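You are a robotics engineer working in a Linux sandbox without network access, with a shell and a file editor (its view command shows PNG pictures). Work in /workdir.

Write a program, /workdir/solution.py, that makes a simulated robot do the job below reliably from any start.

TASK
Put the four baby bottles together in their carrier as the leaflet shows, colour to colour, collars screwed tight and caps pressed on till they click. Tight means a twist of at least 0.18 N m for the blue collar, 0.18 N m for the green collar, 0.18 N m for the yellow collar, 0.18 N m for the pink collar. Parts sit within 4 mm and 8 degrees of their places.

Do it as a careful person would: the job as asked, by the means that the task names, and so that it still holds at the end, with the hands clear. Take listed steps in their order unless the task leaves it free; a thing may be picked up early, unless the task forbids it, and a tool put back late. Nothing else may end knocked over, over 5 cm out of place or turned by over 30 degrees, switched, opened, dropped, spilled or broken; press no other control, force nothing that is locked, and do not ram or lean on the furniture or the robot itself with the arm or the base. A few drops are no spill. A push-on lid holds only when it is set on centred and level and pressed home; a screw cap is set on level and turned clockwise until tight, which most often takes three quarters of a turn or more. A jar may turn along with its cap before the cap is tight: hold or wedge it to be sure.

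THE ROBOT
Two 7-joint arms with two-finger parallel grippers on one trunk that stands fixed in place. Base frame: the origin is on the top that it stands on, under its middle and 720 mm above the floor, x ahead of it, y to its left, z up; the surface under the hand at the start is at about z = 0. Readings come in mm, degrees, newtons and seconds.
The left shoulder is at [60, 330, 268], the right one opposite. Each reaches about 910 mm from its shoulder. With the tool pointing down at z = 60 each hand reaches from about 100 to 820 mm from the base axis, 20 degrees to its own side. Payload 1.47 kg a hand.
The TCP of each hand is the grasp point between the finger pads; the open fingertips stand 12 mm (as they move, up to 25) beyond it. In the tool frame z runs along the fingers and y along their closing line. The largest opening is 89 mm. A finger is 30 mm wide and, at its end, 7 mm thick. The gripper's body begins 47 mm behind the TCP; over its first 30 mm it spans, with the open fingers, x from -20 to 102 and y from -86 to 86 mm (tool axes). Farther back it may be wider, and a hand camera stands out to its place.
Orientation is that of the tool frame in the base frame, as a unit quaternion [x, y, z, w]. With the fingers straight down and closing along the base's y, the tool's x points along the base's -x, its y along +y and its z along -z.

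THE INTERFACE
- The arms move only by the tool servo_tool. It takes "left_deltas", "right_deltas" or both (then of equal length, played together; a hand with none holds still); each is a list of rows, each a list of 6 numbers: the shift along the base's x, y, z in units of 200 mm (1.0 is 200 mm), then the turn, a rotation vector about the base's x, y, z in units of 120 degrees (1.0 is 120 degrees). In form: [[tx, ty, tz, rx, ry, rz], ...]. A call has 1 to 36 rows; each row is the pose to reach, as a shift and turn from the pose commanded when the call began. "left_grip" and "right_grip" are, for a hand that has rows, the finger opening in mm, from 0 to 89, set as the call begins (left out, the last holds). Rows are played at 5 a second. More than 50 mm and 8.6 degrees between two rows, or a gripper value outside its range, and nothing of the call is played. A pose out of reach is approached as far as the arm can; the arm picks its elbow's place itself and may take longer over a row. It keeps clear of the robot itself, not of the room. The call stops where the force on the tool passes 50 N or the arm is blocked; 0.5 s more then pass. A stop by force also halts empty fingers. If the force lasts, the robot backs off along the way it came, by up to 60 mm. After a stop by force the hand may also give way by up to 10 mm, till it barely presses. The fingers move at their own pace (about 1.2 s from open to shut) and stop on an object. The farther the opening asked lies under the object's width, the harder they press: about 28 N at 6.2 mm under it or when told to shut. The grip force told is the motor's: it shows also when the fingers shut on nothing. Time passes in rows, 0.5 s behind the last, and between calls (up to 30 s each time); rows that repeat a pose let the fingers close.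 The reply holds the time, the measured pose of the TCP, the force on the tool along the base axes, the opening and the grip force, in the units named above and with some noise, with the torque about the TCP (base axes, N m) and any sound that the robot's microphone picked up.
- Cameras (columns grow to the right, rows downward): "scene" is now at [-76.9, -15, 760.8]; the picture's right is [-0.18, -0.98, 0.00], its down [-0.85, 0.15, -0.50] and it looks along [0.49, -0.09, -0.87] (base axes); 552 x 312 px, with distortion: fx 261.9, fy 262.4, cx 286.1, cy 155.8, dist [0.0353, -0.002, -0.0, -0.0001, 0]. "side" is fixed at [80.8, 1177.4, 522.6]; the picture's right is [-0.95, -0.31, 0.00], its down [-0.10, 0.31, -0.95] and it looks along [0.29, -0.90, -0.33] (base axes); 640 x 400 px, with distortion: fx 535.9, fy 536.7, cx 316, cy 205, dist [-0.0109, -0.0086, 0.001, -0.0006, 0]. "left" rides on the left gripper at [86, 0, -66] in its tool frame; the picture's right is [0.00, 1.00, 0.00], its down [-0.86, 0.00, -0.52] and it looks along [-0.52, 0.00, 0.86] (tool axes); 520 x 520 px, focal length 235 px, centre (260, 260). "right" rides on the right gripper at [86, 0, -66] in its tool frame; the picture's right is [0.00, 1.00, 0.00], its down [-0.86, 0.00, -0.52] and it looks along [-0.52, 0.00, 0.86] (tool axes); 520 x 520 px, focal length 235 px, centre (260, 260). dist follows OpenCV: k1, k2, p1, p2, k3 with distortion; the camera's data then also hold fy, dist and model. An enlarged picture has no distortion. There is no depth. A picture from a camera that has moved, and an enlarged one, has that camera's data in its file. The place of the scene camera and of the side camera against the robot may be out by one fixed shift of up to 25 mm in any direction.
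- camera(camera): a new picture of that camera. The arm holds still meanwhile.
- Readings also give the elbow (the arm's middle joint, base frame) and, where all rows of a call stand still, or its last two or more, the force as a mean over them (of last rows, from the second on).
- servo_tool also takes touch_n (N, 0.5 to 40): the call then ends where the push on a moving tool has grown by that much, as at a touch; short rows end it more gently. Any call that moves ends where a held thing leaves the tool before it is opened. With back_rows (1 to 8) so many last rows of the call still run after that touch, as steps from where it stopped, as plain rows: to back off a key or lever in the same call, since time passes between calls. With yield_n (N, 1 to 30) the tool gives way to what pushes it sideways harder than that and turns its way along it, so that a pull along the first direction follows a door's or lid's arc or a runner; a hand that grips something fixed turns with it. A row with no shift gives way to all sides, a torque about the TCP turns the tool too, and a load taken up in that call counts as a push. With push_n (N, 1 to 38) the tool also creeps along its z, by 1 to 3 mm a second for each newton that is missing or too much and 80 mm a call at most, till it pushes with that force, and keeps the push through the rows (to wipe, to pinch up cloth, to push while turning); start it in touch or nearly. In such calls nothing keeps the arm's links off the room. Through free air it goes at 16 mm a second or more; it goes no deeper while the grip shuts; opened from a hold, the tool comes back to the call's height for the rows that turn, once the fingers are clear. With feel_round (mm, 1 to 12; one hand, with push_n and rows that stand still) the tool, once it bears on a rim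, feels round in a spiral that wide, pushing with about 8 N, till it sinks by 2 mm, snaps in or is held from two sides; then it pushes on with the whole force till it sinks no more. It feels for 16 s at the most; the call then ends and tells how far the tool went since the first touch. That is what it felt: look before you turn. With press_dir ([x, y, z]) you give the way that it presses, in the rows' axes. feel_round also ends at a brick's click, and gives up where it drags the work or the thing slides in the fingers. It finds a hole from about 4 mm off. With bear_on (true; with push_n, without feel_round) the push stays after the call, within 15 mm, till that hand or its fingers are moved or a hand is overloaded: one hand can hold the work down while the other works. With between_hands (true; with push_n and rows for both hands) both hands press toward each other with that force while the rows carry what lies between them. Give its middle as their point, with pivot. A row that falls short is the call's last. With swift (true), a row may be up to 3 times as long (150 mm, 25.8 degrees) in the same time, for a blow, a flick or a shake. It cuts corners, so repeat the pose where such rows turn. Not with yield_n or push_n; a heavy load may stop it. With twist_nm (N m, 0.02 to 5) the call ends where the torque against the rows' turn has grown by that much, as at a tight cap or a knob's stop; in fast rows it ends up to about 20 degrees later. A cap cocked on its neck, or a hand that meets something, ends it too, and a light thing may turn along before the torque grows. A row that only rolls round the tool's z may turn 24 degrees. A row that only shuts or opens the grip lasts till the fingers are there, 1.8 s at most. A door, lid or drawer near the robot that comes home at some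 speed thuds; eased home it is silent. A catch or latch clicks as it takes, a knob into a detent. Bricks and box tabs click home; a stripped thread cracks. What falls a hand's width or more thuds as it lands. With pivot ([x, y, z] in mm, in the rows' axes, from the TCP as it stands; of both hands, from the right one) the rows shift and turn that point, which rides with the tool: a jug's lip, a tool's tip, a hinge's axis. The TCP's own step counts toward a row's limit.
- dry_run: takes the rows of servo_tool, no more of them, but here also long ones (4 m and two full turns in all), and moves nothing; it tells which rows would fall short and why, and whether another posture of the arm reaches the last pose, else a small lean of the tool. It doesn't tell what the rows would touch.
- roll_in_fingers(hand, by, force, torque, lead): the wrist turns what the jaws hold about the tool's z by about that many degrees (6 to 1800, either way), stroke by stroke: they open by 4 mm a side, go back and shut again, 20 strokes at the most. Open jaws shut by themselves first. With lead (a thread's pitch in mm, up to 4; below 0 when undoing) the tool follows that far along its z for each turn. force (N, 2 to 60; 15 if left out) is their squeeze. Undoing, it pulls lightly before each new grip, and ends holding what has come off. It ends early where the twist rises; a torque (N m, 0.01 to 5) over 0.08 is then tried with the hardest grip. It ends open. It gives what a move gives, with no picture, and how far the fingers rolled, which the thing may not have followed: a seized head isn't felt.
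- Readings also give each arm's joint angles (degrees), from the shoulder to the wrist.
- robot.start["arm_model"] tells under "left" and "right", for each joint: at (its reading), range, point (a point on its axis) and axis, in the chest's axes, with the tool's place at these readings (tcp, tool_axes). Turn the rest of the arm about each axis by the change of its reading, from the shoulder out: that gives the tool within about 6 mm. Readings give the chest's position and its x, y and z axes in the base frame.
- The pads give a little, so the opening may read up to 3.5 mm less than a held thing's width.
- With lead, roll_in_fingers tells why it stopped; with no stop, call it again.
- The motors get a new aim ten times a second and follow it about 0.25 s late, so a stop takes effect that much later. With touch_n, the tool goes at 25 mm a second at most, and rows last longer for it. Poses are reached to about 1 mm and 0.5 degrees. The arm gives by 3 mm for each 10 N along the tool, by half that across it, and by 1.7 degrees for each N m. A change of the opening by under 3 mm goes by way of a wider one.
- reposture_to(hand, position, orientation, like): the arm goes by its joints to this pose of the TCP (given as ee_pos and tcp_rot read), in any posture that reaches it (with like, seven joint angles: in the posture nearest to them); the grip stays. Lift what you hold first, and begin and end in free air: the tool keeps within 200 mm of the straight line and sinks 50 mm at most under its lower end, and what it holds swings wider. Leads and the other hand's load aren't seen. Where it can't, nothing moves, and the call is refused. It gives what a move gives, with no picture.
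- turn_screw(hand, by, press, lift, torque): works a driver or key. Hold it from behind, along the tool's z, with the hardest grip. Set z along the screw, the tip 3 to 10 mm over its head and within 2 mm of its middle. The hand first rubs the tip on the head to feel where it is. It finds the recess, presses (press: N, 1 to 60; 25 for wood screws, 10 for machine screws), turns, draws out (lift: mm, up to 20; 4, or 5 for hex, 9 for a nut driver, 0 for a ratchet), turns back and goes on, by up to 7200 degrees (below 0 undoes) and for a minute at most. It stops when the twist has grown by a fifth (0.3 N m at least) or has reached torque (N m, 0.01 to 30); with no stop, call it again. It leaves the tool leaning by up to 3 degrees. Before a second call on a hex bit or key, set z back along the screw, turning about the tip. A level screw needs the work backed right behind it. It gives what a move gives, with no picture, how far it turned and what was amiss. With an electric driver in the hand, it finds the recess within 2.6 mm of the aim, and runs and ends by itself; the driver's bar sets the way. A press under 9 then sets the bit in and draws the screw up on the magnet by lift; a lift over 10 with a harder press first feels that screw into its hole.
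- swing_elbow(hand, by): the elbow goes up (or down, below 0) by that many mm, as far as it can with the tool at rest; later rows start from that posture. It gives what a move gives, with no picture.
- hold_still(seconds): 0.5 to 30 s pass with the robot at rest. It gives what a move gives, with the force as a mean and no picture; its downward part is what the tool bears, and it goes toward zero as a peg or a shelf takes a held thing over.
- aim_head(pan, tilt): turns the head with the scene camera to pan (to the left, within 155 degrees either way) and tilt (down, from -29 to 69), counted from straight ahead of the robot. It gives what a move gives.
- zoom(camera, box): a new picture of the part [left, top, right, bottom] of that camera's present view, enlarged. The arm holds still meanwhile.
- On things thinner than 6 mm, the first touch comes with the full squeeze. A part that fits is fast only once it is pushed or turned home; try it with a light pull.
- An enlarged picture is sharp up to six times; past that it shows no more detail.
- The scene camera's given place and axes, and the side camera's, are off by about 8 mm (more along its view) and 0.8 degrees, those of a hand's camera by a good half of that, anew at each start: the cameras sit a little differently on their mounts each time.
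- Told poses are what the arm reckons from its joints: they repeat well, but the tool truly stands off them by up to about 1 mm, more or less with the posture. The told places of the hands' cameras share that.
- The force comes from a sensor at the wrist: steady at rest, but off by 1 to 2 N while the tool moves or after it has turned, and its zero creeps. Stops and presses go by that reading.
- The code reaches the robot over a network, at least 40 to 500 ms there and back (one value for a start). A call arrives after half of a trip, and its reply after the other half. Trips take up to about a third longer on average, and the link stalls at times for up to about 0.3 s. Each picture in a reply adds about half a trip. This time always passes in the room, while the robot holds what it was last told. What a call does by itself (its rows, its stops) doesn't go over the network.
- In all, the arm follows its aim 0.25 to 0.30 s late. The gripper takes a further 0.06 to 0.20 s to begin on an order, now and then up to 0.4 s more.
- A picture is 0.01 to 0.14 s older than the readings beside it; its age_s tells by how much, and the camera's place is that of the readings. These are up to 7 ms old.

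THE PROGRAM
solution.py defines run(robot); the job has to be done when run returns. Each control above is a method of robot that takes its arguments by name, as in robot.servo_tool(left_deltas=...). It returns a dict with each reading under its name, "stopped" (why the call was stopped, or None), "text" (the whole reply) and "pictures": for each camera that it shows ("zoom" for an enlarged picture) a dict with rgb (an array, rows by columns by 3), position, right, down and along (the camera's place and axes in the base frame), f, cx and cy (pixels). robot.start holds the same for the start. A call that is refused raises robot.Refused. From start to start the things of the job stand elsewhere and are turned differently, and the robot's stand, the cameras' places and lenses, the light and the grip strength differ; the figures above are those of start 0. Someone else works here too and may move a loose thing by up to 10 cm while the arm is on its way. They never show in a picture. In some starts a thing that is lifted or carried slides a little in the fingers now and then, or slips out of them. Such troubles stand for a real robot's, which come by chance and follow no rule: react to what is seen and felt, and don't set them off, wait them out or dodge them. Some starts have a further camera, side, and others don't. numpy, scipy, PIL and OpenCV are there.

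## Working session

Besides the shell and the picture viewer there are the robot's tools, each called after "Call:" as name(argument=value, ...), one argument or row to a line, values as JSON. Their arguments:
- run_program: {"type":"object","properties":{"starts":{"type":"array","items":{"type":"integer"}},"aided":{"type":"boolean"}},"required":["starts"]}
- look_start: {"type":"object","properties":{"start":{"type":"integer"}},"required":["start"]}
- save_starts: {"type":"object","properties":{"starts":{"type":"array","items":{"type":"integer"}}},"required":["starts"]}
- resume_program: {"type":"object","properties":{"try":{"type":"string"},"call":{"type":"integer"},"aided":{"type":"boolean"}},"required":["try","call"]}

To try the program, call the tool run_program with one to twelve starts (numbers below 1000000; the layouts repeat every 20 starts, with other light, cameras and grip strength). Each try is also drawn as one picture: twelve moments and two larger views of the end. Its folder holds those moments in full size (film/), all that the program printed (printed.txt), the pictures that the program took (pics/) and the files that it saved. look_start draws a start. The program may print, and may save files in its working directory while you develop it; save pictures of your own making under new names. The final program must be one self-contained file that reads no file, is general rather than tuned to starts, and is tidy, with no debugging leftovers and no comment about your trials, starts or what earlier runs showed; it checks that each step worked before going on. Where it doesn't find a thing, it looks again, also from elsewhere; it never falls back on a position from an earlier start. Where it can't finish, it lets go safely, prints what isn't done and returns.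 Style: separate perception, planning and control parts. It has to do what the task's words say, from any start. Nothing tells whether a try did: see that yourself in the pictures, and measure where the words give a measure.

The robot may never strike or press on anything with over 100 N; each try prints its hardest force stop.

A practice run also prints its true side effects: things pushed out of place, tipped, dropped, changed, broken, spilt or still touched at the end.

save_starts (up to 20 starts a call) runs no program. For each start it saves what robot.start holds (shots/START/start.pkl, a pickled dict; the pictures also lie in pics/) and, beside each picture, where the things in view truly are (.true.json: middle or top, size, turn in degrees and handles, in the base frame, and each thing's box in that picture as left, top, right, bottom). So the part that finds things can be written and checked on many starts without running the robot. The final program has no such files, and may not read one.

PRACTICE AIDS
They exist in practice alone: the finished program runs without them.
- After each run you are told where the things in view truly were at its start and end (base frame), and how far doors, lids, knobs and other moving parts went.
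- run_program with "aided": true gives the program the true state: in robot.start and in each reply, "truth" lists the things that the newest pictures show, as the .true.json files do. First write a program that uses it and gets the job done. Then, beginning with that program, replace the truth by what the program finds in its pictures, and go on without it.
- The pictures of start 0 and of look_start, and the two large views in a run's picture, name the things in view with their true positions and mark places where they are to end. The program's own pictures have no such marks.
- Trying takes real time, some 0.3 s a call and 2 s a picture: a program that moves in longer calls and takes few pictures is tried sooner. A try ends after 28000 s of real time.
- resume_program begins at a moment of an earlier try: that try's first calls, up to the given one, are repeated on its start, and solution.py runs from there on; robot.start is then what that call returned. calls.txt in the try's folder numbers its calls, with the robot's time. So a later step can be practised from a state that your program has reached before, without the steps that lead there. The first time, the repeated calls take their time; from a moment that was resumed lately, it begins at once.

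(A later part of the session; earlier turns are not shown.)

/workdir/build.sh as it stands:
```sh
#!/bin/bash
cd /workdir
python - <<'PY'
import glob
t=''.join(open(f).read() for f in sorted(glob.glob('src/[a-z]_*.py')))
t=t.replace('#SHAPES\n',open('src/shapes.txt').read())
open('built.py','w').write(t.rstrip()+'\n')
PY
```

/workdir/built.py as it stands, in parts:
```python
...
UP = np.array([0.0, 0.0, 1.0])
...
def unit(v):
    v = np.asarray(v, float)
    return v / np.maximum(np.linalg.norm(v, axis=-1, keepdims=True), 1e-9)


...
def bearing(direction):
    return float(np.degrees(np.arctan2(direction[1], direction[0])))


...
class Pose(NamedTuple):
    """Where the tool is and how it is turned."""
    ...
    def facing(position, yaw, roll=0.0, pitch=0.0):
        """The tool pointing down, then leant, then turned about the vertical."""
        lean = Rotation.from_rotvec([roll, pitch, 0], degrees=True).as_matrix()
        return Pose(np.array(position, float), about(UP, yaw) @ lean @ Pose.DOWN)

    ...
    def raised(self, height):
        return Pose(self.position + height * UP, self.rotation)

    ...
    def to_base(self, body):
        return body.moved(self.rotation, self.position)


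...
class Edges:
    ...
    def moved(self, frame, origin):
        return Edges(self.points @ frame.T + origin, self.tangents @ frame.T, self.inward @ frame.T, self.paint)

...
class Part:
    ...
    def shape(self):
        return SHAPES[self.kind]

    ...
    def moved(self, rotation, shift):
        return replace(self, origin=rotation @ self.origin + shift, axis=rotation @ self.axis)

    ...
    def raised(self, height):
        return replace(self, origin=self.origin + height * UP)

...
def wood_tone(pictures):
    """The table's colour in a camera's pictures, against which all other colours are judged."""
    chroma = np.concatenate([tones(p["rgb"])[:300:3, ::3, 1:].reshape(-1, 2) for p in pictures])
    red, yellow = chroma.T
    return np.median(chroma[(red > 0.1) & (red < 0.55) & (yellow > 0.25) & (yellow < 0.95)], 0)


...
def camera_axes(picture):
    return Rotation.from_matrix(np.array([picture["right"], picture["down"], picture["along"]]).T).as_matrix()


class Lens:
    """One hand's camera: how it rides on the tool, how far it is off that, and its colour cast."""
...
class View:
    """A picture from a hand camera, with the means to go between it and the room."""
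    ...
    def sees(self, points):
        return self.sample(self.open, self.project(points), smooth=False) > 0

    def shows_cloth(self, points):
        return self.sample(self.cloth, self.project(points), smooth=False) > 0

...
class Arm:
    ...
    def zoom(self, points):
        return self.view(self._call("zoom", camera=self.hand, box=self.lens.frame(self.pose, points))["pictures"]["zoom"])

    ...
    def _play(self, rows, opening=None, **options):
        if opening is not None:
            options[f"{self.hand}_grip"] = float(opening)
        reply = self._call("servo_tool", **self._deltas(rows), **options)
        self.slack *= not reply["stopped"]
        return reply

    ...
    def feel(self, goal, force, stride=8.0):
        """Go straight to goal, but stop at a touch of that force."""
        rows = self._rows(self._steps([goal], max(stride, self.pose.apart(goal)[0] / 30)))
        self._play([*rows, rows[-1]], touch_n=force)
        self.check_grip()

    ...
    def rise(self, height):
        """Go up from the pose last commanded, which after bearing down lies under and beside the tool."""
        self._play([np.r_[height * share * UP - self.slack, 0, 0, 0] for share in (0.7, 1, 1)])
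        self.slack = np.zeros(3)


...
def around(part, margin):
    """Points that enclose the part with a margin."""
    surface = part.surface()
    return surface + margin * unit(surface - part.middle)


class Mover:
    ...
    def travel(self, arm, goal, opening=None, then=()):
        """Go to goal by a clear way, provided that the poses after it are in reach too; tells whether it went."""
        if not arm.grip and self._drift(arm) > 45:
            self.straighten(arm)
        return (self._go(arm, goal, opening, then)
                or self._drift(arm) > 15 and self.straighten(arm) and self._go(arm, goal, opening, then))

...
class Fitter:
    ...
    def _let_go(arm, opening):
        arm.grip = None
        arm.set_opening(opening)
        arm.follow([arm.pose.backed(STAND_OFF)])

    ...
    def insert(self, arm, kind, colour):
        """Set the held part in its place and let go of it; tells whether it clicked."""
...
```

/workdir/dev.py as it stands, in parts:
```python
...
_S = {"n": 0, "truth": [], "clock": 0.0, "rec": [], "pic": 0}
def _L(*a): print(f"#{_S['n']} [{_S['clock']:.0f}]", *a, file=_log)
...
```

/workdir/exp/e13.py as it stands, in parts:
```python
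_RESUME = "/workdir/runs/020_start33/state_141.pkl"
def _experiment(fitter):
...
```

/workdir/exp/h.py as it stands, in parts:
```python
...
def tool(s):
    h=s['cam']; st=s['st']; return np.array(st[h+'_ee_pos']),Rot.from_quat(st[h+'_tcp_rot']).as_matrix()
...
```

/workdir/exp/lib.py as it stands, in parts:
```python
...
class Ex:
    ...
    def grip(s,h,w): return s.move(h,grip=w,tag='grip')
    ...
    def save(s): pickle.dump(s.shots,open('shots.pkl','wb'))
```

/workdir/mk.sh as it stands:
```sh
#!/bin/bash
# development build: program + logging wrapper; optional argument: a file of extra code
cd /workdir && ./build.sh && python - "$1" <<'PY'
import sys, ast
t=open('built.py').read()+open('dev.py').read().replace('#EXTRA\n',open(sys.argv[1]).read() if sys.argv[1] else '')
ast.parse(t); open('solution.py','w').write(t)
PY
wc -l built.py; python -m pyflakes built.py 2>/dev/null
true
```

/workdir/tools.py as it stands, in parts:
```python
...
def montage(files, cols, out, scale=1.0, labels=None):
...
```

View /workdir/runs/024_start33/film.png

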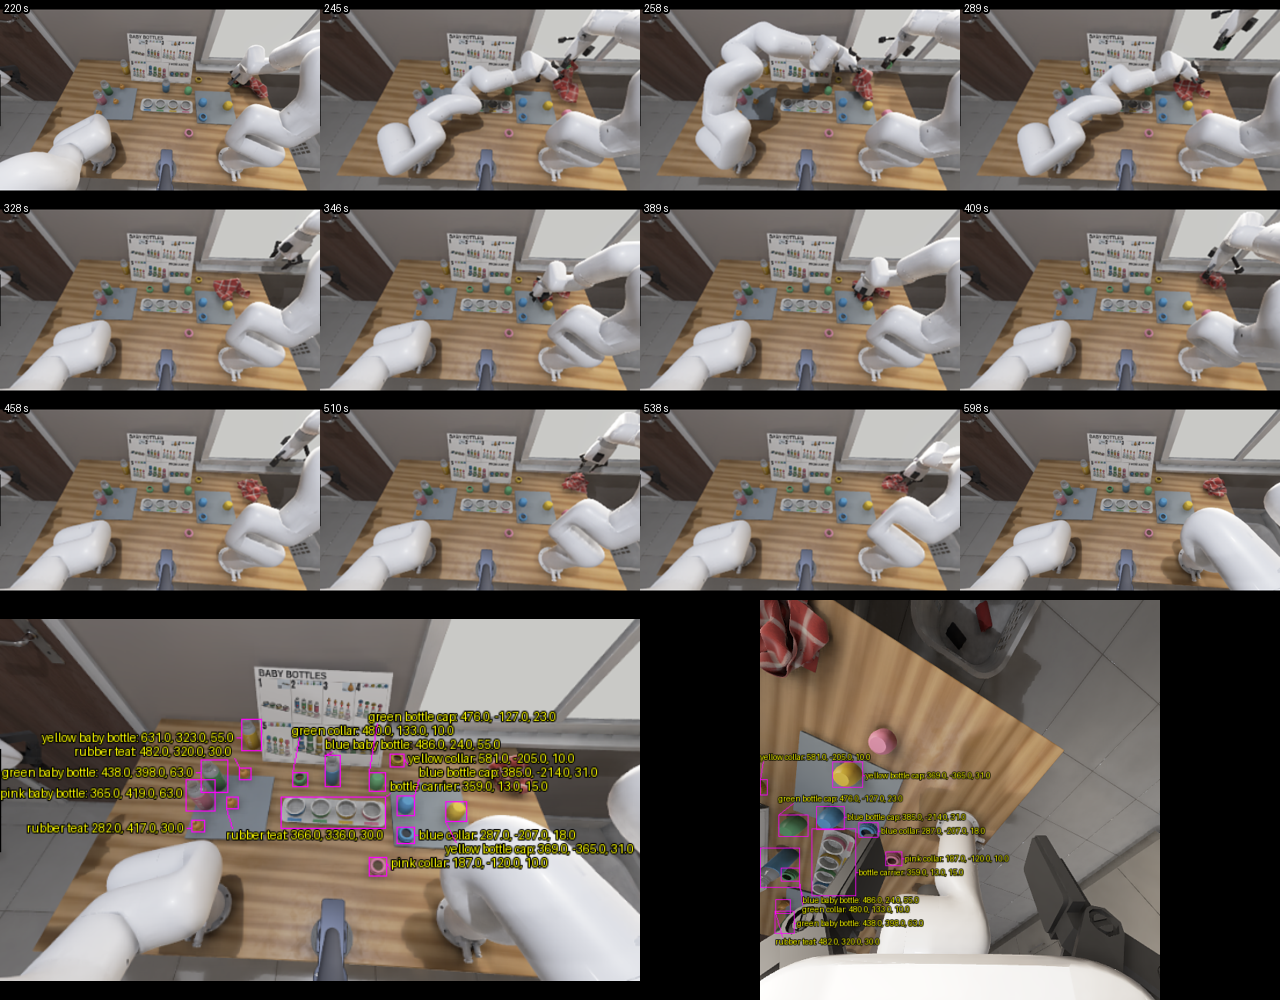

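```bash
cd /workdir && ls runs/024_start33 runs/017_start24 | head -30; cat runs/024_start33/printed.txt | head; for r in runs/01[789]_start{22,23,24,30,32,33,39}; do [ -d $r ] && echo $r $(grep -h "trace_towel" $r/log.txt | sed -E 's/.*middle \[ *([-0-9.]+) +([-0-9.]+) .*cells ([0-9]+).*/(\1,\2,\3)/' | tr '\n' ' ') $(grep -h -i "side eff\|out of place" $r/*.txt | head -1 | cut -c1-80); done; grep -rl "towel" shots/*/pics/*.true.json 2>/dev/null | head -3
```

```text
runs/017_start24:
calls.txt
film
film.png
fits.pkl
log.txt
pics
printed.txt
shots7.pkl
solution.py

runs/024_start33:
calls.txt
film
film.png
fits.pkl
log.txt
pics
printed.txt
solution.py
calls 302 pics 29 clock 598 real 981 cpu 41 MB 161 cpus 2
runs/017_start22
runs/018_start22 (471.2,-591.8,1618) (493.,-602.2,1676)
runs/019_start22 (470.9,-590.,1607) (448.9,-588.9,2032) (452.5,-590.5,1990)
runs/017_start23
runs/017_start24
runs/018_start24 (434.4,-560.6,1348) (431.2,-584.9,1100) (440.7,-608.2,990)
runs/019_start24 (434.4,-560.7,1350) (422.8,-551.3,1519) (400.8,-563.,1452) (362.9,-584.2,1570)
runs/017_start30
runs/018_start30 (520.8,-640.8,1637) (530.9,-648.5,1465)
runs/019_start30 (521.,-640.8,1635) (520.9,-641.5,1617)
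runs/017_start32
runs/019_start32 (471.7,-592.,1616) (471.5,-592.5,1620)
runs/017_start33
runs/018_start33 (542.8,-564.,1404) (548.4,-596.3,1149) self._take_stock(self.trace_towel(), 0.7) _wrap(Scout, "trace_towel", None, lambda r, s: f"{len(r)} views, middle {s.table.ground.towel.middle} cells {len(s.table.ground.towel.cells)} box {(s.table.ground.towel.cells.min(0) + s.table.ground.towel.cells.max(0)) / 2}")
runs/019_start33 (542.7,-564.3,1404) (486.5,-559.6,1518)
runs/017_start39
runs/018_start39 (526.9,-649.4,1679) (526.5,-647.2,1740) (527.5,-655.8,1670)
runs/019_start39 (526.8,-649.4,1678) (531.1,-652.,1723) (536.6,-644.6,1850) (534.9,-655.8,1734)
```

```bash
cd /workdir && python - <<'PY'
import sys,re,glob,os
sys.path.insert(0,'/workdir'); import tools, numpy as np
from PIL import Image
def pics(run):
    P=[(int(m[1]),int(m[2])) for l in open(run+'/log.txt') if (m:=re.match(r'#(\d+) \[\d+\]   (?:zoom|camera) (\d+)',l))]
    have=sorted((int(os.path.basename(f).split('_')[0]),f) for f in glob.glob(run+'/pics/*.png')); have=[h for h in have if h[0]>0]
    return [(n,have[k-1][1]) for n,k in P if k<=len(have)]
a=pics('runs/020_start33'); b=pics('runs/024_start33')
sel=[x for x in a if x[0]<=130][-4:]+b[-4:]
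tools.montage([np.array(Image.open(f).convert('RGB')) for n,f in sel],4,'view/a.png',0.65,[str(n) for n,f in sel])
PY
```

```text
(no output)
```

View /workdir/view/a.png

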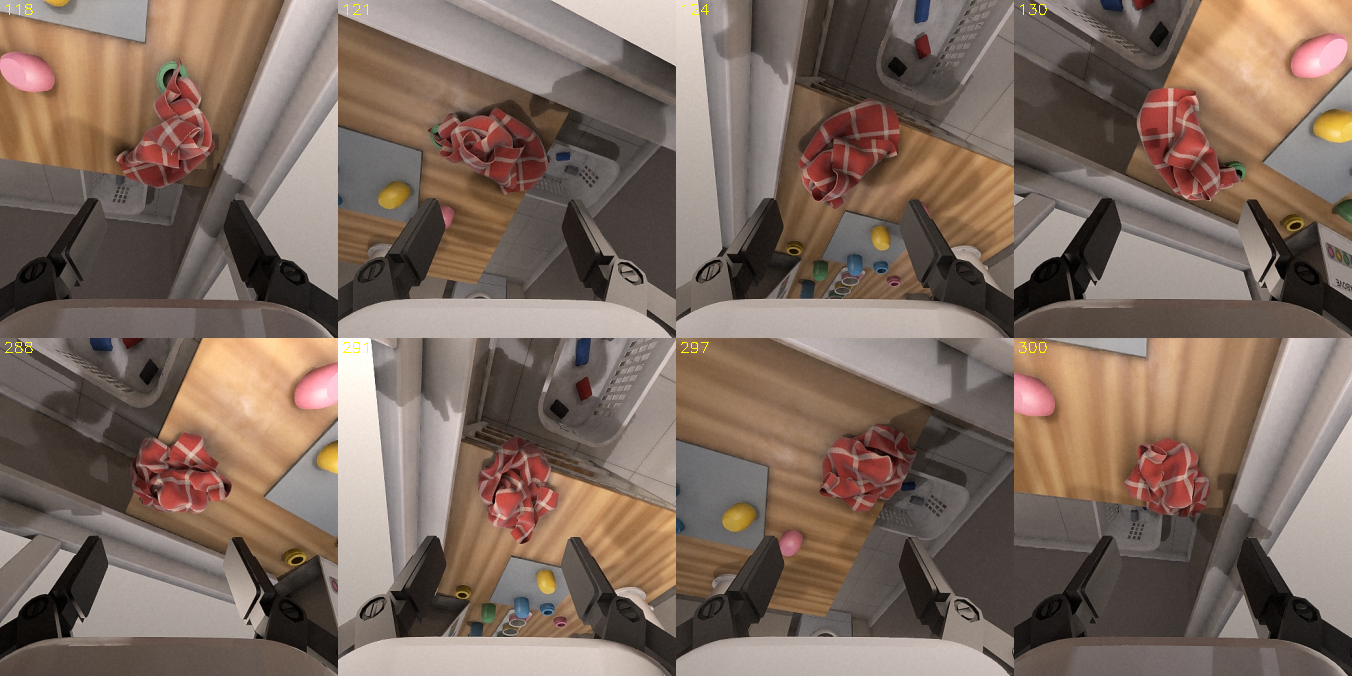

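```bash
cd /workdir && cat > exp/e11.py <<'EOF'
_RESUME = "/workdir/runs/020_start33/state_141.pkl"
def _strip(fitter, part, roll=13, push=6):
    table, arm, left = fitter.table, fitter.mover.arms["right"], fitter.mover.arms["left"]
    towel, foot = table.ground.towel, part.middle * [1, 1, 0]
    toward = unit(towel.cells[np.linalg.norm(towel.cells - foot, axis=1) < 80].mean(0) - foot)
    def see(): left.zoom(np.array([foot + d for d in ([70, 0, 0], [-70, 0, 0], [0, 0, 70], [0, 60, 0])]))
    for k in range(3):
        tcp = foot + (part.shape.radius + 15) * toward + 25 * UP
        _L("toward", toward, tcp)
        for sign in (1, -1):
            pose = Pose.facing(tcp, bearing(toward) - 90 * sign, -roll * sign)
            if fitter.mover.travel(arm, pose.raised(60), 0, then=[pose]): break
        arm.feel(pose.raised(-5), 4)
        arm._play(np.zeros((3, 6)), push_n=push); arm.zoom(around(part, 40))
        for w in (45, 89):
            arm._play(np.zeros((7, 6)), w, push_n=push)
        arm.zoom(around(part, 50)); see()
        arm._play([np.r_[toward * s, 0, 0, 0] for s in (6, 12, 18, 24, 30, 30)], push_n=push)
        arm.rise(60); see()
        t = min(_S["truth"], key=lambda t: np.linalg.norm(np.array(t["centre"]) - foot)); _L("NOW", t["centre"], t["tilt"])
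        foot = np.array(t["centre"]) * [1, 1, 0]; part = replace(part, origin=foot)
def _experiment(fitter):
    arm = fitter.mover.arms["right"]
    arm.feel(arm.pose.raised(-28), 3)
    part = arm.pose.to_base(arm.grip.held)
    fitter.table.loose.append(part)
    fitter._let_go(arm, 63)
    fitter.table.loose.remove(part)
    _strip(fitter, part)
EOF
./mk.sh exp/e11.py
```

```text
2351 built.py
```

Call:
resume_program(
  try="020_start33",
  call=141,
  aided=true,
)

```text
start 33: the program ran to its end; ended at 313 s after 39 calls; force stops 0; side effects: red towel was pushed out of place; picture: runs/025_start33/film.png
truly, at the start (base frame, mm): bottle carrier middle [359.0, 13.0, 15.0], turned -90.0 degrees; blue baby bottle middle [486.0, 24.0, 55.0], turned 62.0 degrees; rubber teat middle [366.0, 336.0, 30.0], turned 91.0 degrees; green baby bottle middle [438.0, 398.0, 63.0], turned 9.0 degrees; rubber teat middle [482.0, 320.0, 30.0], turned -94.0 degrees; yellow baby bottle middle [631.0, 323.0, 55.0], turned -98.0 degrees; rubber teat middle [282.0, 417.0, 30.0], turned 91.0 degrees; pink baby bottle middle [365.0, 419.0, 63.0], turned -89.0 degrees; rubber teat middle [185.0, 368.0, 22.0], turned 7.0 degrees; blue collar middle [287.0, -207.0, 18.0], turned 90.0 degrees; blue bottle cap middle [385.0, -214.0, 31.0], turned -39.0 degrees; green collar middle [535.0, -447.0, 13.0], turned -136.0 degrees; green bottle cap middle [476.0, -127.0, 23.0], turned -149.0 degrees; yellow collar middle [581.0, -205.0, 10.0], turned -125.0 degrees; yellow bottle cap middle [369.0, -365.0, 31.0], turned -72.0 degrees; pink collar middle [187.0, -120.0, 10.0], turned -113.0 degrees
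truly, at the end (base frame, mm): bottle carrier middle [359.0, 13.0, 15.0], turned -90.0 degrees; blue baby bottle middle [486.0, 24.0, 55.0], turned 62.0 degrees; rubber teat middle [366.0, 336.0, 30.0], turned 91.0 degrees; green baby bottle middle [438.0, 398.0, 63.0], turned 9.0 degrees; rubber teat middle [482.0, 320.0, 30.0], turned -94.0 degrees; yellow baby bottle middle [631.0, 323.0, 55.0], turned -98.0 degrees; rubber teat middle [282.0, 417.0, 30.0], turned 91.0 degrees; pink baby bottle middle [365.0, 419.0, 63.0], turned -89.0 degrees; rubber teat middle [185.0, 368.0, 22.0], turned 7.0 degrees; blue collar middle [287.0, -207.0, 18.0], turned 90.0 degrees; blue bottle cap middle [385.0, -214.0, 31.0], turned -39.0 degrees; green collar middle [569.0, -507.0, 28.0], turned -135.0 degrees; green bottle cap middle [476.0, -127.0, 23.0], turned -149.0 degrees; yellow collar middle [581.0, -205.0, 10.0], turned -125.0 degrees; yellow bottle cap middle [369.0, -365.0, 31.0], turned -72.0 degrees; pink collar middle [187.0, -120.0, 10.0], turned -113.0 degrees
calls 180 pics 12 clock 312 real 499 cpu 10 MB 123 cpus 2
```

```bash
cd /workdir && ./lg 025_start33 144 190 130 && ./pw 025_start33 1 999 -
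```

```text
#144 [231] r 3 {} [ 527.5 -436.2 92.6] [-51. -0. -9.] F [0.1, 0.1, -0.1] Mz 0.01 w 62.7
#144 [231] toward [ 0.4 -0.9 0. ] [ 552.6 -481.9 25. ]
#146 [236] r 21 {right_grip: 0.0} [ 552.8 -482.6 84.7] [-154. -13. -0.] F [0.2, -0.3, 0.4] Mz -0.07 w 0.0
#147 [239] r 10 {touch_n: 4} [ 552.8 -482.2 37.9] [-154. -13. 0.] F [0.2, -0.4, 1.4] Mz 0.01 w 0.0 stopped in row 8: touch
#148 [241] r 3 {push_n: 6} [ 552.5 -481.2 36.3] [-154. -13. 0.] F [0.2, -0.9, 3.6] Mz 0.01 w 0.0
#150 [245] r 7 {push_n: 6, right_grip: 45.0} [ 552.6 -480.9 33.3] [-154. -13. 0.] F [0.0, -1.2, 5.3] Mz 0.01 w 45.5
#151 [248] r 7 {push_n: 6, right_grip: 89.0} [ 552.1 -479.6 25.7] [-154. -13. 0.] F [0.1, -0.8, 4.0] Mz 0.0 w 89.5
#154 [251] r 6 {push_n: 6} [ 565.7 -503.8 23.5] [-154. -13. 0.] F [-0.8, 1.4, 7.5] Mz 0.01 w 88.9
#155 [252] r 3 {} [ 563.5 -504.5 78.8] [-154. -13. 0.] F [0.0, -0.1, 0.1] Mz 0.01 w 88.9
#156 [252] NOW [544.0, -465.0, 14.0] 8
#156 [252] toward [ 0.4 -0.9 0. ] [ 561.2 -500.7 25. ]
#158 [255] r 3 {right_grip: 0.0} [ 561. -500.9 84.9] [-154. -13. -0.] F [-0.2, -0.2, 0.1] Mz 0.0 w 10.3
#159 [258] r 10 {touch_n: 4} [ 562.5 -500.7 38.2] [-154. -13. -0.] F [0.1, -0.3, 1.5] Mz -0.02 w 0.0 stopped in row 8: touch
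#160 [259] r 3 {push_n: 6} [ 562.2 -500.2 36.6] [-154. -13. 0.] F [0.4, -0.8, 3.8] Mz -0.01 w 0.0
#162 [264] r 7 {push_n: 6, right_grip: 45.0} [ 561.4 -499.3 32.8] [-154. -13. -0.] F [0.2, -0.3, 4.5] Mz 0.01 w 45.1
#163 [267] r 7 {push_n: 6, right_grip: 89.0} [ 560.9 -498. 25.4] [-154. -13. 0.] F [0.2, -0.4, 3.4] Mz 0.01 w 89.1
#166 [270] r 6 {push_n: 6} [ 573.1 -522.9 20.7] [-154. -13. 0.] F [-0.3, 1.5, 5.7] Mz 0.0 w 88.0
#167 [271] r 3 {} [ 572.4 -522.9 77.8] [-154. -13. 0.] F [0.1, -0.2, 0.1] Mz 0.0 w 88.4
#168 [271] NOW [575.0, -499.0, 16.0] 9
#168 [271] toward [ 0.4 -0.9 0. ] [ 592.2 -534.7 25. ]
#170 [288] r 31 {right_grip: 0.0} [ 592.3 -535. 84.8] [26. 13. -0.] F [0.0, 0.4, -0.3] Mz 0.06 w 0.0
#171 [291] r 10 {touch_n: 4} [ 593.9 -535.9 29.9] [26. 13. -0.] F [0.2, 0.0, 2.3] Mz 0.0 w 0.0 stopped in row 10: touch
#172 [293] r 3 {push_n: 6} [ 593.5 -535.8 29.1] [26. 13. -0.] F [0.2, -0.5, 5.0] Mz 0.01 w 0.0
#174 [300] r 7 {push_n: 6, right_grip: 45.0} [ 593.1 -535.3 27.6] [26. 13. -0.] F [0.3, -0.3, 3.6] Mz 0.03 w 46.4
#175 [308] r 7 {push_n: 6, right_grip: 89.0} [ 593. -535.5 26.4] [26. 13. -0.] F [0.1, -0.1, 2.4] Mz -0.01 w 90.0
#178 [311] r 6 {push_n: 6} [ 605.9 -560.4 20.2] [26. 13. -0.] F [0.5, 0.8, 3.6] Mz -0.01 w 89.5
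#179 [312] r 3 {} [ 605.1 -559.9 78.5] [26. 13. -0.] F [0.2, 0.3, -0.1] Mz 0.01 w 88.4
#180 [312] NOW [570.0, -507.0, 28.0] 68
['33 #178', '33 #181', '33 #182', '33 #186', '33 #191', '33 #195', '33 #196', '33 #199', '33 #205', '33 #209', '33 #210', '33 #213']
```

View /workdir/view/a.png

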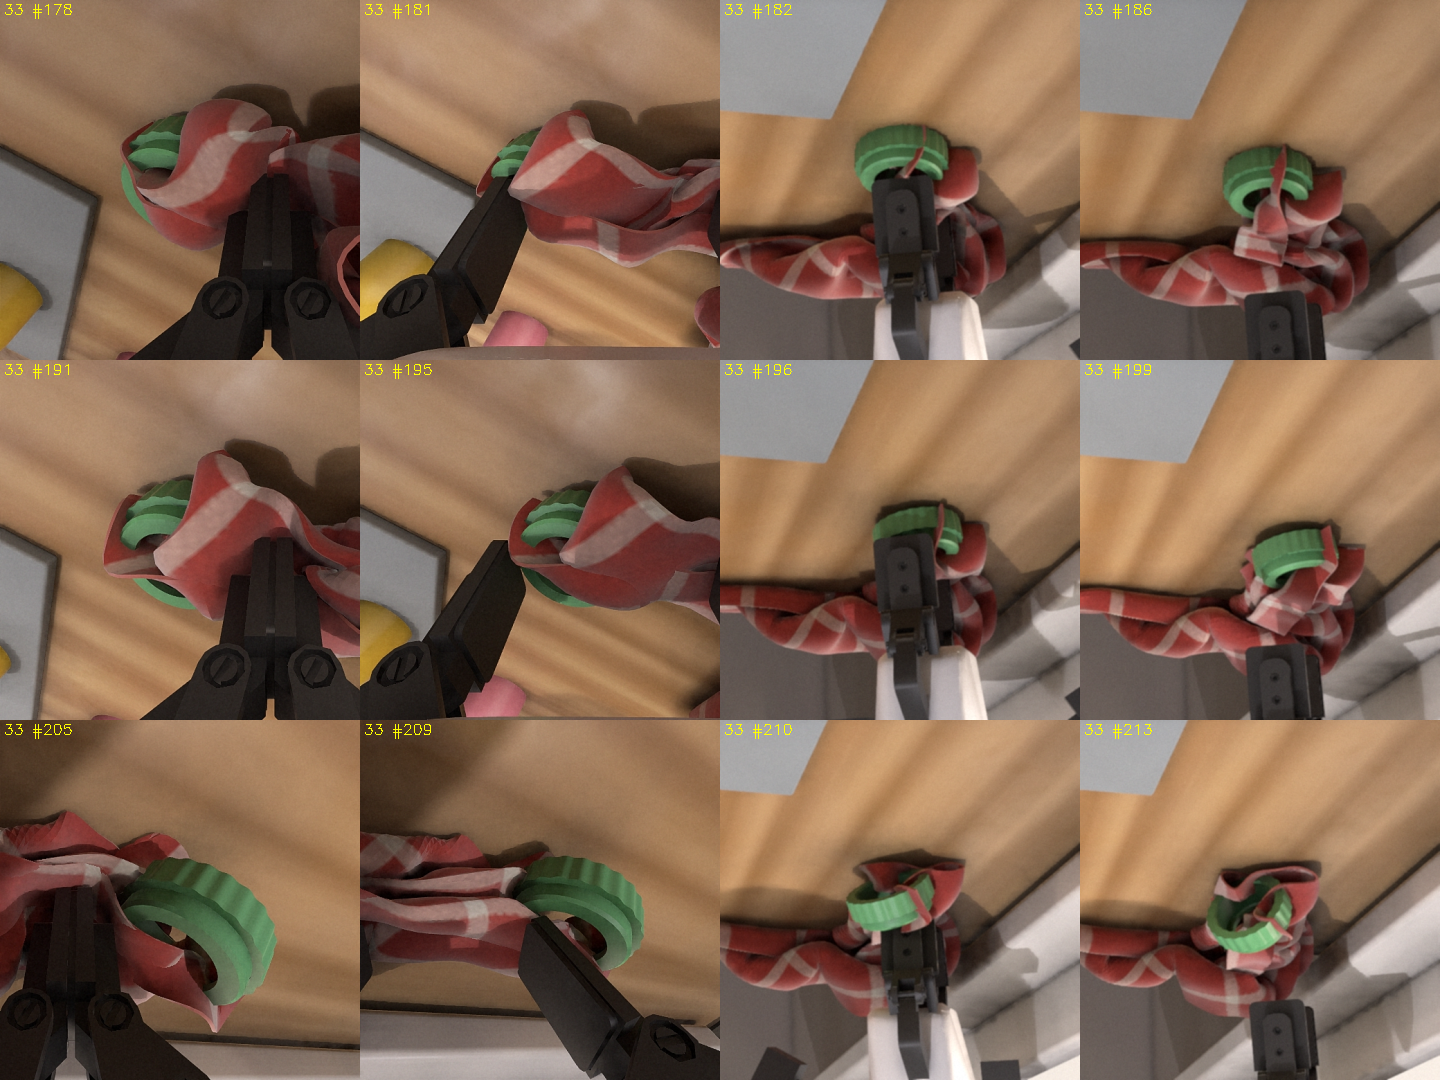

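```bash
cd /workdir && cat exp/s7.py | head -30; ls runs/024_start33/pics | tail -4; cat runs/024_start33/pics/$(ls runs/024_start33/pics | grep json | tail -1) | head -c 600
```

```text
import sys; sys.path.insert(0,'/workdir/exp')
from h import *
def load7(n,run='017'):
    S=pickle.load(open(f'runs/{run}_start{n}/shots7.pkl','rb')); lens={}
    for s in S: s['rgb']=cv2.imdecode(s['png'],1)
    for h in B.HANDS:
        mine=[s for s in S if s['cam']==h]
        lens[h]=B.Lens(mine[0],mine[0]['tool']); lens[h].wood=B.wood_tone([s for s in mine if s['f']<240 and s['tag']=='tour'][1:7])
    V=[]
    for s in S:
        v=B.View(s,lens[s['cam']],s['tool'][0],s['opening']); v.rgb=s['rgb']; v.tag=s['tag']; v.hand=s['cam']; V.append(v)
    return V,lens
N7=[22,23,24,30,31,32,33,14,39]
LAY=pickle.load(open('layouts.pkl','rb'))
342_right.json
342_right.png
345_right.json
345_right.png
{"position": [544.5, -466.9, 286.1], "right": [0.9916, 0.1293, 0.001], "down": [0.1104, -0.8502, 0.5147], "along": [0.0674, -0.5103, -0.8574], "f": 235.3, "cx": 260.0, "cy": 260.0, "age_s": 0.025}
```

```bash
cd /workdir && ls runs/025_start33/film runs/021_start33/film; python - <<'PY'
from PIL import Image
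import glob
for f in sorted(glob.glob('/workdir/runs/025_start33/film/*'))[-4:]: print(f, Image.open(f).size if f.endswith('png') else '')
PY
```

```text
runs/021_start33/film:
00_0s.png
01_21s.png
02_45s.png
03_58s.png
04_74s.png
05_94s.png
06_112s.png
07_135s.png
08_166s.png
09_199s.png
10_240s.png
11_269s.png

runs/025_start33/film:
00_220s.png
01_236s.png
02_236s.png
03_251s.png
04_251s.png
05_267s.png
06_267s.png
07_288s.png
08_288s.png
09_308s.png
10_308s.png
11_313s.png
/workdir/runs/025_start33/film/08_288s.png (640, 400)
/workdir/runs/025_start33/film/09_308s.png (640, 400)
/workdir/runs/025_start33/film/10_308s.png (640, 400)
/workdir/runs/025_start33/film/11_313s.png (640, 400)
```

```bash
cd /workdir && cat > exp/hull.py <<'EOF'
import sys,re,glob,os,json; sys.path.insert(0,'/workdir')
import numpy as np, cv2, built as B
from PIL import Image
def pics(run):
    P=[(int(m[1]),int(m[2])) for l in open(run+'/log.txt') if (m:=re.match(r'#(\d+) \[\d+\]   (?:zoom|camera) (\d+)',l))]
    have=sorted((int(os.path.basename(f).split('_')[0]),f) for f in glob.glob(run+'/pics/*.png')); have=[h for h in have if h[0]>0]
    return [(n,have[k-1][1]) for n,k in P if k<=len(have)]
def load(f):
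    p=json.load(open(f[:-4]+'.json')); p['rgb']=np.array(Image.open(f).convert('RGB')); return p
def views(files):
    P=[load(f) for f in files]; V=[]
    d=np.array([[0,1,0],[-0.857,0,-0.515],[-0.515,0,0.857]]).T
    for p in P:
        R=B.camera_axes(p)@B.Rotation.from_matrix(d).as_matrix().T; tool=B.Pose(np.array(p['position'])-R@[86,0,-66],R)
        lens=B.Lens(p,tool); lens.wood=B.wood_tone(P); V.append(B.View(p,lens,tool.position,88))
    return V
def hull(V,c):
    g=np.stack(np.meshgrid(np.arange(c[0]-220,c[0]+220,4.),np.arange(c[1]-160,c[1]+260,4.),np.arange(2,90,4.),indexing='ij'),-1)
    pts=g.reshape(-1,g.shape[2],3); ok=np.ones(pts.shape[:2],bool); n=np.zeros(pts.shape[:2])
    for v in V:
        s=v.sees(pts); ok&=~s|v.shows_cloth(pts); n+=s
    ok&=n>=3
    return pts[ok], ok.reshape(g.shape[:3]).sum(2)
if __name__=='__main__':
    out=[]
    for run,upto in (('020_start33',130),('024_start33',191),('024_start33',233),('024_start33',300),('019_start22',140),('019_start22',999)):
        a=[f for n,f in pics('/workdir/runs/'+run) if n<=upto and 'right' in f]
        if upto==999:
            last=[int(re.match(r'#(\d+)',l)[1]) for l in open(f'/workdir/runs/{run}/log.txt') if 'trace_towel' in l]; a=[f for n,f in pics('/workdir/runs/'+run) if n<=last[-1] and 'right' in f]
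        if upto==140:
            last=[int(re.match(r'#(\d+)',l)[1]) for l in open(f'/workdir/runs/{run}/log.txt') if 'trace_towel' in l]; a=[f for n,f in pics('/workdir/runs/'+run) if n<=last[0] and 'right' in f]
        p,h=hull(views(a[-4:]),(520,-560)); print(run,upto,p.mean(0).round(),'box',((p.min(0)+p.max(0))/2).round(),'vol',len(p)*64e-3)
        out.append(cv2.resize(cv2.applyColorMap(np.uint8(h[::-1,::-1]*12),cv2.COLORMAP_JET),None,fx=2,fy=2))
    cv2.imwrite('/workdir/view/a.png',np.hstack(out))
EOF
python exp/hull.py
```

```text
020_start33 130 [ 548. -555.   35.] box [ 536. -550.   44.] vol 1272.576
024_start33 191 [ 501. -400.   33.] box [ 498. -416.   44.] vol 1416.0
024_start33 233 [ 586. -575.   34.] box [ 592. -590.   44.] vol 936.0
024_start33 300 [ 536. -580.   32.] box [ 534. -582.   44.] vol 936.256
019_start22 140 [ 473. -586.   32.] box [ 474. -588.   44.] vol 1281.344
019_start22 999 [ 456. -589.   33.] box [ 448. -590.   44.] vol 1605.248
```

View /workdir/view/a.png

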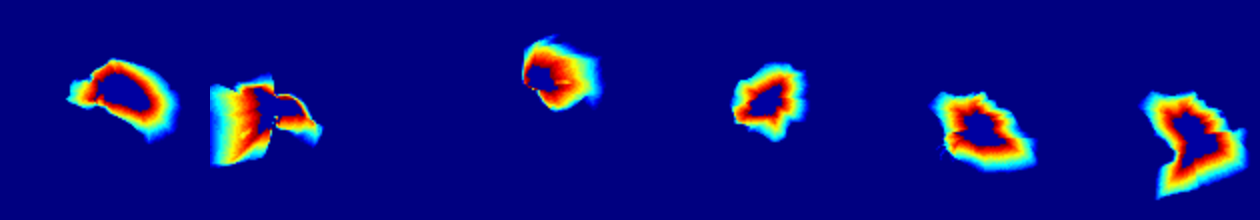

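```bash
cd /workdir && python - <<'PY'
from PIL import Image
import numpy as np
fs=['runs/025_start33/film/00_220s.png','runs/025_start33/film/04_251s.png','runs/025_start33/film/06_267s.png','runs/025_start33/film/11_313s.png']
Image.fromarray(np.hstack([np.array(Image.open(f).convert('RGB').crop((440,110,600,250)).resize((400,350),Image.LANCZOS)) for f in fs])).save('view/a.png')
PY
```

```text
(no output)
```

View /workdir/view/a.png

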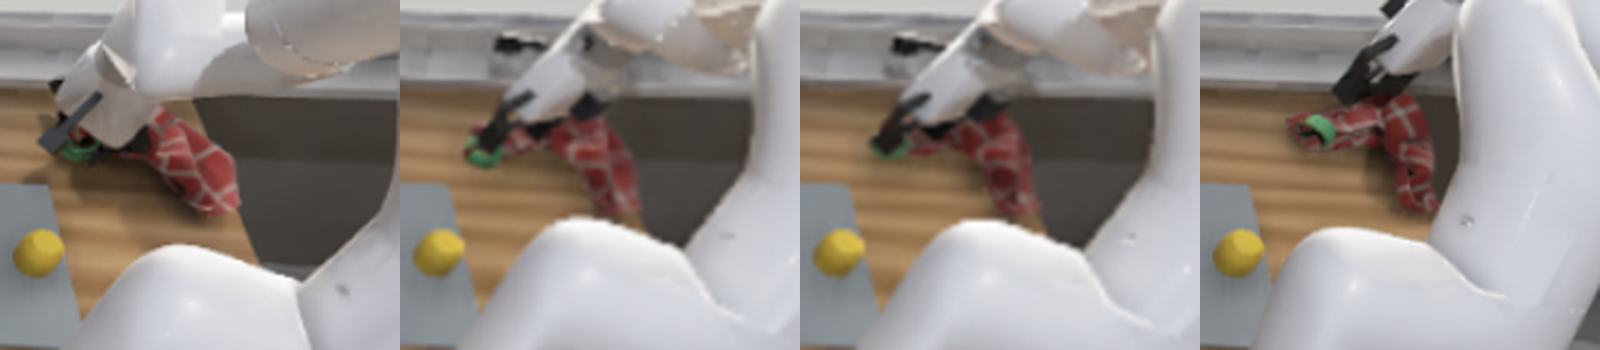

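```bash
cd /workdir && cat > exp/e11.py <<'EOF'
_RESUME = "/workdir/runs/020_start33/state_141.pkl"
def _strip(fitter, part, toward, roll=7, push=8):
    table, arm, left = fitter.table, fitter.mover.arms["right"], fitter.mover.arms["left"]
    foot = part.middle * [1, 1, 0]
    def see(): left.zoom(np.array([foot + d for d in ([80, 0, 0], [-80, 0, 0], [0, 0, 70], [0, 90, 0])]))
    for k in range(2):
        tcp = foot + (part.shape.radius + 12) * toward + 25 * UP
        _L("toward", toward, tcp)
        for sign in (1, -1):
            pose = Pose.facing(tcp, bearing(toward) - 90 * sign, -roll * sign)
            if fitter.mover.travel(arm, pose.raised(45), 0, then=[pose]): break
        arm.feel(pose.raised(-5), 4)
        arm._play(np.zeros((3, 6)), push_n=push); arm.zoom(around(part, 40))
        for w in (30, 60, 89):
            arm._play([np.r_[-toward * s, 0, 0, 0] for s in (7, 15, 15, 15, 15)], w, push_n=push)
            if w > 30: arm.zoom(around(part.moved(np.eye(3), -toward * 30), 50))
        see()
        arm.rise(60); see()
        t = min(_S["truth"], key=lambda t: np.linalg.norm(np.array(t["centre"]) - foot)); _L("NOW", t["centre"], t["tilt"])
        foot = np.array(t["centre"]) * [1, 1, 0]; part = replace(part, origin=foot)
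def _experiment(fitter):
    arm = fitter.mover.arms["right"]
    towel, foot = fitter.table.ground.towel, arm.pose.position * [1, 1, 0]
    toward = unit(towel.cells[np.linalg.norm(towel.cells - foot, axis=1) < 80].mean(0) - foot)
    arm.feel(arm.pose.raised(-28), 3)
    part = arm.pose.to_base(arm.grip.held)
    fitter._let_go(arm, 63)
    _strip(fitter, part, toward)
EOF
./mk.sh exp/e11.py
```

```text
2351 built.py
```

Call:
resume_program(
  try="020_start33",
  call=141,
  aided=true,
)

```text
start 33: the program ran to its end; ended at 268 s after 29 calls; force stops 0; side effects: red towel was pushed out of place; picture: runs/026_start33/film.png
truly, at the start (base frame, mm): bottle carrier middle [359.0, 13.0, 15.0], turned -90.0 degrees; blue baby bottle middle [486.0, 24.0, 55.0], turned 62.0 degrees; rubber teat middle [366.0, 336.0, 30.0], turned 91.0 degrees; green baby bottle middle [438.0, 398.0, 63.0], turned 9.0 degrees; rubber teat middle [482.0, 320.0, 30.0], turned -94.0 degrees; yellow baby bottle middle [631.0, 323.0, 55.0], turned -98.0 degrees; rubber teat middle [282.0, 417.0, 30.0], turned 91.0 degrees; pink baby bottle middle [365.0, 419.0, 63.0], turned -89.0 degrees; rubber teat middle [185.0, 368.0, 22.0], turned 7.0 degrees; blue collar middle [287.0, -207.0, 18.0], turned 90.0 degrees; blue bottle cap middle [385.0, -214.0, 31.0], turned -39.0 degrees; green collar middle [535.0, -447.0, 13.0], turned -136.0 degrees; green bottle cap middle [476.0, -127.0, 23.0], turned -149.0 degrees; yellow collar middle [581.0, -205.0, 10.0], turned -125.0 degrees; yellow bottle cap middle [369.0, -365.0, 31.0], turned -72.0 degrees; pink collar middle [187.0, -120.0, 10.0], turned -113.0 degrees
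truly, at the end (base frame, mm): bottle carrier middle [359.0, 13.0, 15.0], turned -90.0 degrees; blue baby bottle middle [486.0, 24.0, 55.0], turned 62.0 degrees; rubber teat middle [366.0, 336.0, 30.0], turned 91.0 degrees; green baby bottle middle [438.0, 398.0, 63.0], turned 9.0 degrees; rubber teat middle [482.0, 320.0, 30.0], turned -94.0 degrees; yellow baby bottle middle [631.0, 323.0, 55.0], turned -98.0 degrees; rubber teat middle [282.0, 417.0, 30.0], turned 91.0 degrees; pink baby bottle middle [365.0, 419.0, 63.0], turned -89.0 degrees; rubber teat middle [185.0, 368.0, 22.0], turned 7.0 degrees; blue collar middle [287.0, -207.0, 18.0], turned 90.0 degrees; blue bottle cap middle [385.0, -214.0, 31.0], turned -39.0 degrees; green collar middle [530.0, -372.0, 13.0], turned -137.0 degrees; green bottle cap middle [476.0, -127.0, 23.0], turned -149.0 degrees; yellow collar middle [581.0, -205.0, 10.0], turned -125.0 degrees; yellow bottle cap middle [369.0, -365.0, 31.0], turned -73.0 degrees; pink collar middle [187.0, -120.0, 10.0], turned -113.0 degrees
calls 170 pics 10 clock 267 real 304 cpu 1 MB 122 cpus 2
```

```bash
cd /workdir && ./lg 026_start33 145 190 120 && ./pw 026_start33 1 999 -
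```

```text
#146 [236] r 21 {right_grip: 0.0} [ 552.3 -478.6 69.7] [-153. -7. 0.] F [0.1, -0.5, 0.3] Mz -0.06 w 0.0
#147 [239] r 8 {touch_n: 4} [ 551.9 -479. 38.7] [-153. -7. 0.] F [0.2, -0.4, 1.6] Mz 0.02 w 0.0 stopped in row 6: touch
#148 [240] r 3 {push_n: 8} [ 553. -478.6 35.7] [-153. -7. 0.] F [0.5, -0.6, 4.3] Mz 0.01 w 0.0
#150 [243] r 5 {push_n: 8, right_grip: 30.0} [ 546.3 -465.5 34.3] [-153. -7. 0.] F [-0.1, -1.1, 5.0] Mz 0.02 w 30.4
#151 [245] r 5 {push_n: 8, right_grip: 60.0} [ 539. -451.9 30.6] [-153. -7. 0.] F [0.5, -0.9, 5.8] Mz 0.0 w 61.2
#153 [247] r 5 {push_n: 8, right_grip: 89.0} [ 531.6 -438.1 26.1] [-153. -7. 0.] F [-0.2, -0.2, 3.9] Mz 0.0 w 89.5
#156 [250] r 3 {} [ 530.6 -436.8 84.1] [-153. -7. 0.] F [0.1, -0.1, -0.1] Mz 0.01 w 88.9
#157 [250] NOW [512.0, -409.0, 11.0] 4
#157 [250] toward [ 0.5 -0.9 0. ] [ 528.7 -441.6 25. ]
#159 [253] r 2 {right_grip: 0.0} [ 528.8 -442.3 69.8] [-153. -7. -0.] F [-0.2, 0.0, 0.2] Mz 0.01 w 0.0
#160 [255] r 8 {touch_n: 4} [ 529. -442.3 38.1] [-153. -7. -0.] F [0.1, 0.0, 1.0] Mz -0.01 w 0.0 stopped in row 6: touch
#161 [257] r 3 {push_n: 8} [ 528.9 -441.8 33.8] [-153. -7. -0.] F [-0.2, -1.5, 5.4] Mz 0.01 w 0.0
#163 [259] r 5 {push_n: 8, right_grip: 30.0} [ 521.9 -427.5 31.4] [-153. -7. 0.] F [0.4, -0.9, 4.0] Mz 0.0 w 30.8
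#164 [262] r 5 {push_n: 8, right_grip: 60.0} [ 514.8 -414. 26. ] [-153. -7. 0.] F [-0.4, -0.6, 3.9] Mz 0.02 w 60.7
#166 [264] r 5 {push_n: 8, right_grip: 89.0} [ 507.4 -400.2 20.8] [-153. -7. 0.] F [-0.1, -0.9, 3.1] Mz 0.01 w 89.5
#169 [267] r 3 {} [ 506.6 -399.5 78.3] [-153. -7. -0.] F [0.0, 0.1, -0.1] Mz -0.01 w 88.9
#170 [267] NOW [530.0, -372.0, 13.0] 8
['33 #178', '33 #181', '33 #183', '33 #184', '33 #187', '33 #192', '33 #195', '33 #198', '33 #199', '33 #201']
```

View /workdir/view/a.png

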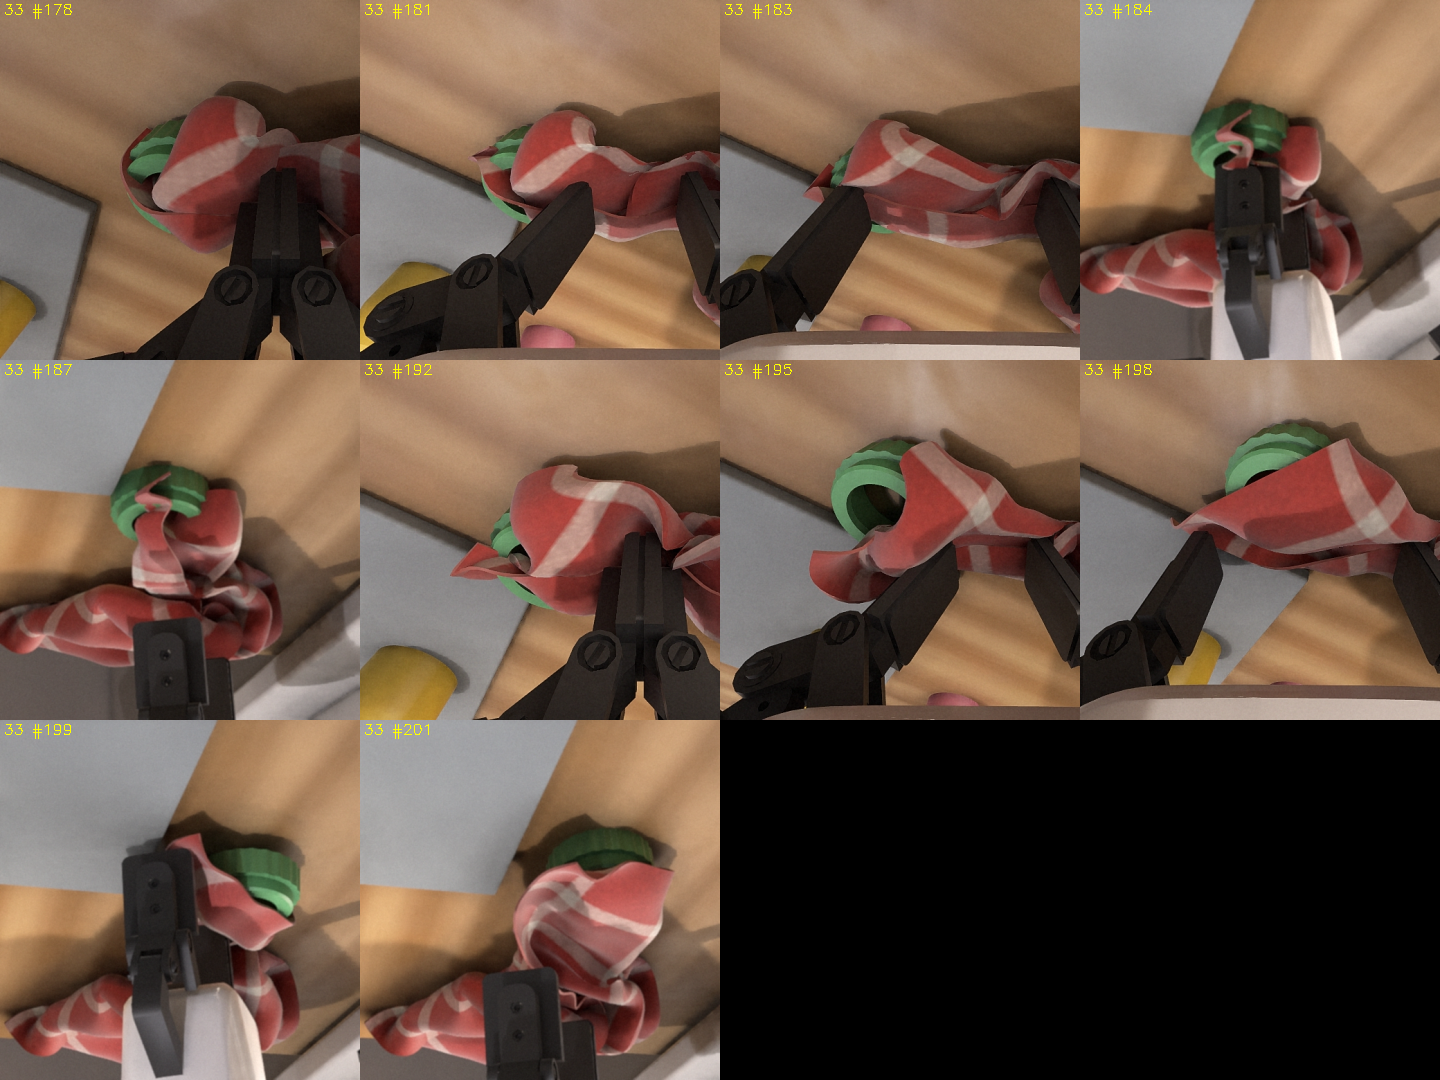

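```bash
cd /workdir && python - <<'PY'
import sys; sys.path.insert(0,'exp')
from hull import *
def warp(f,z=15):
    p=load(f); R=B.camera_axes(p); x,y=np.meshgrid(np.arange(700,380,-1.),np.arange(-680,-330,1.))
    l=(np.dstack([x,y,0*x+z])-p['position'])@R; uv=(np.array([p['cx'],p['cy']])+p['f']*l[...,:2]/l[...,2:]).astype(np.float32)
    im=cv2.remap(p['rgb'],uv,None,cv2.INTER_LINEAR); im[::50]=255; im[:,::50]=255; return im
fs=[glob.glob(f'runs/{r}/pics/{n}_*.png')[0] for r,n in (('021_start33',177),('021_start33',194),('026_start33',187),('026_start33',201),('025_start33',213))]
Image.fromarray(np.hstack([warp(f) for f in fs])).save('view/a.png')
PY
```

```text
(no output)
```

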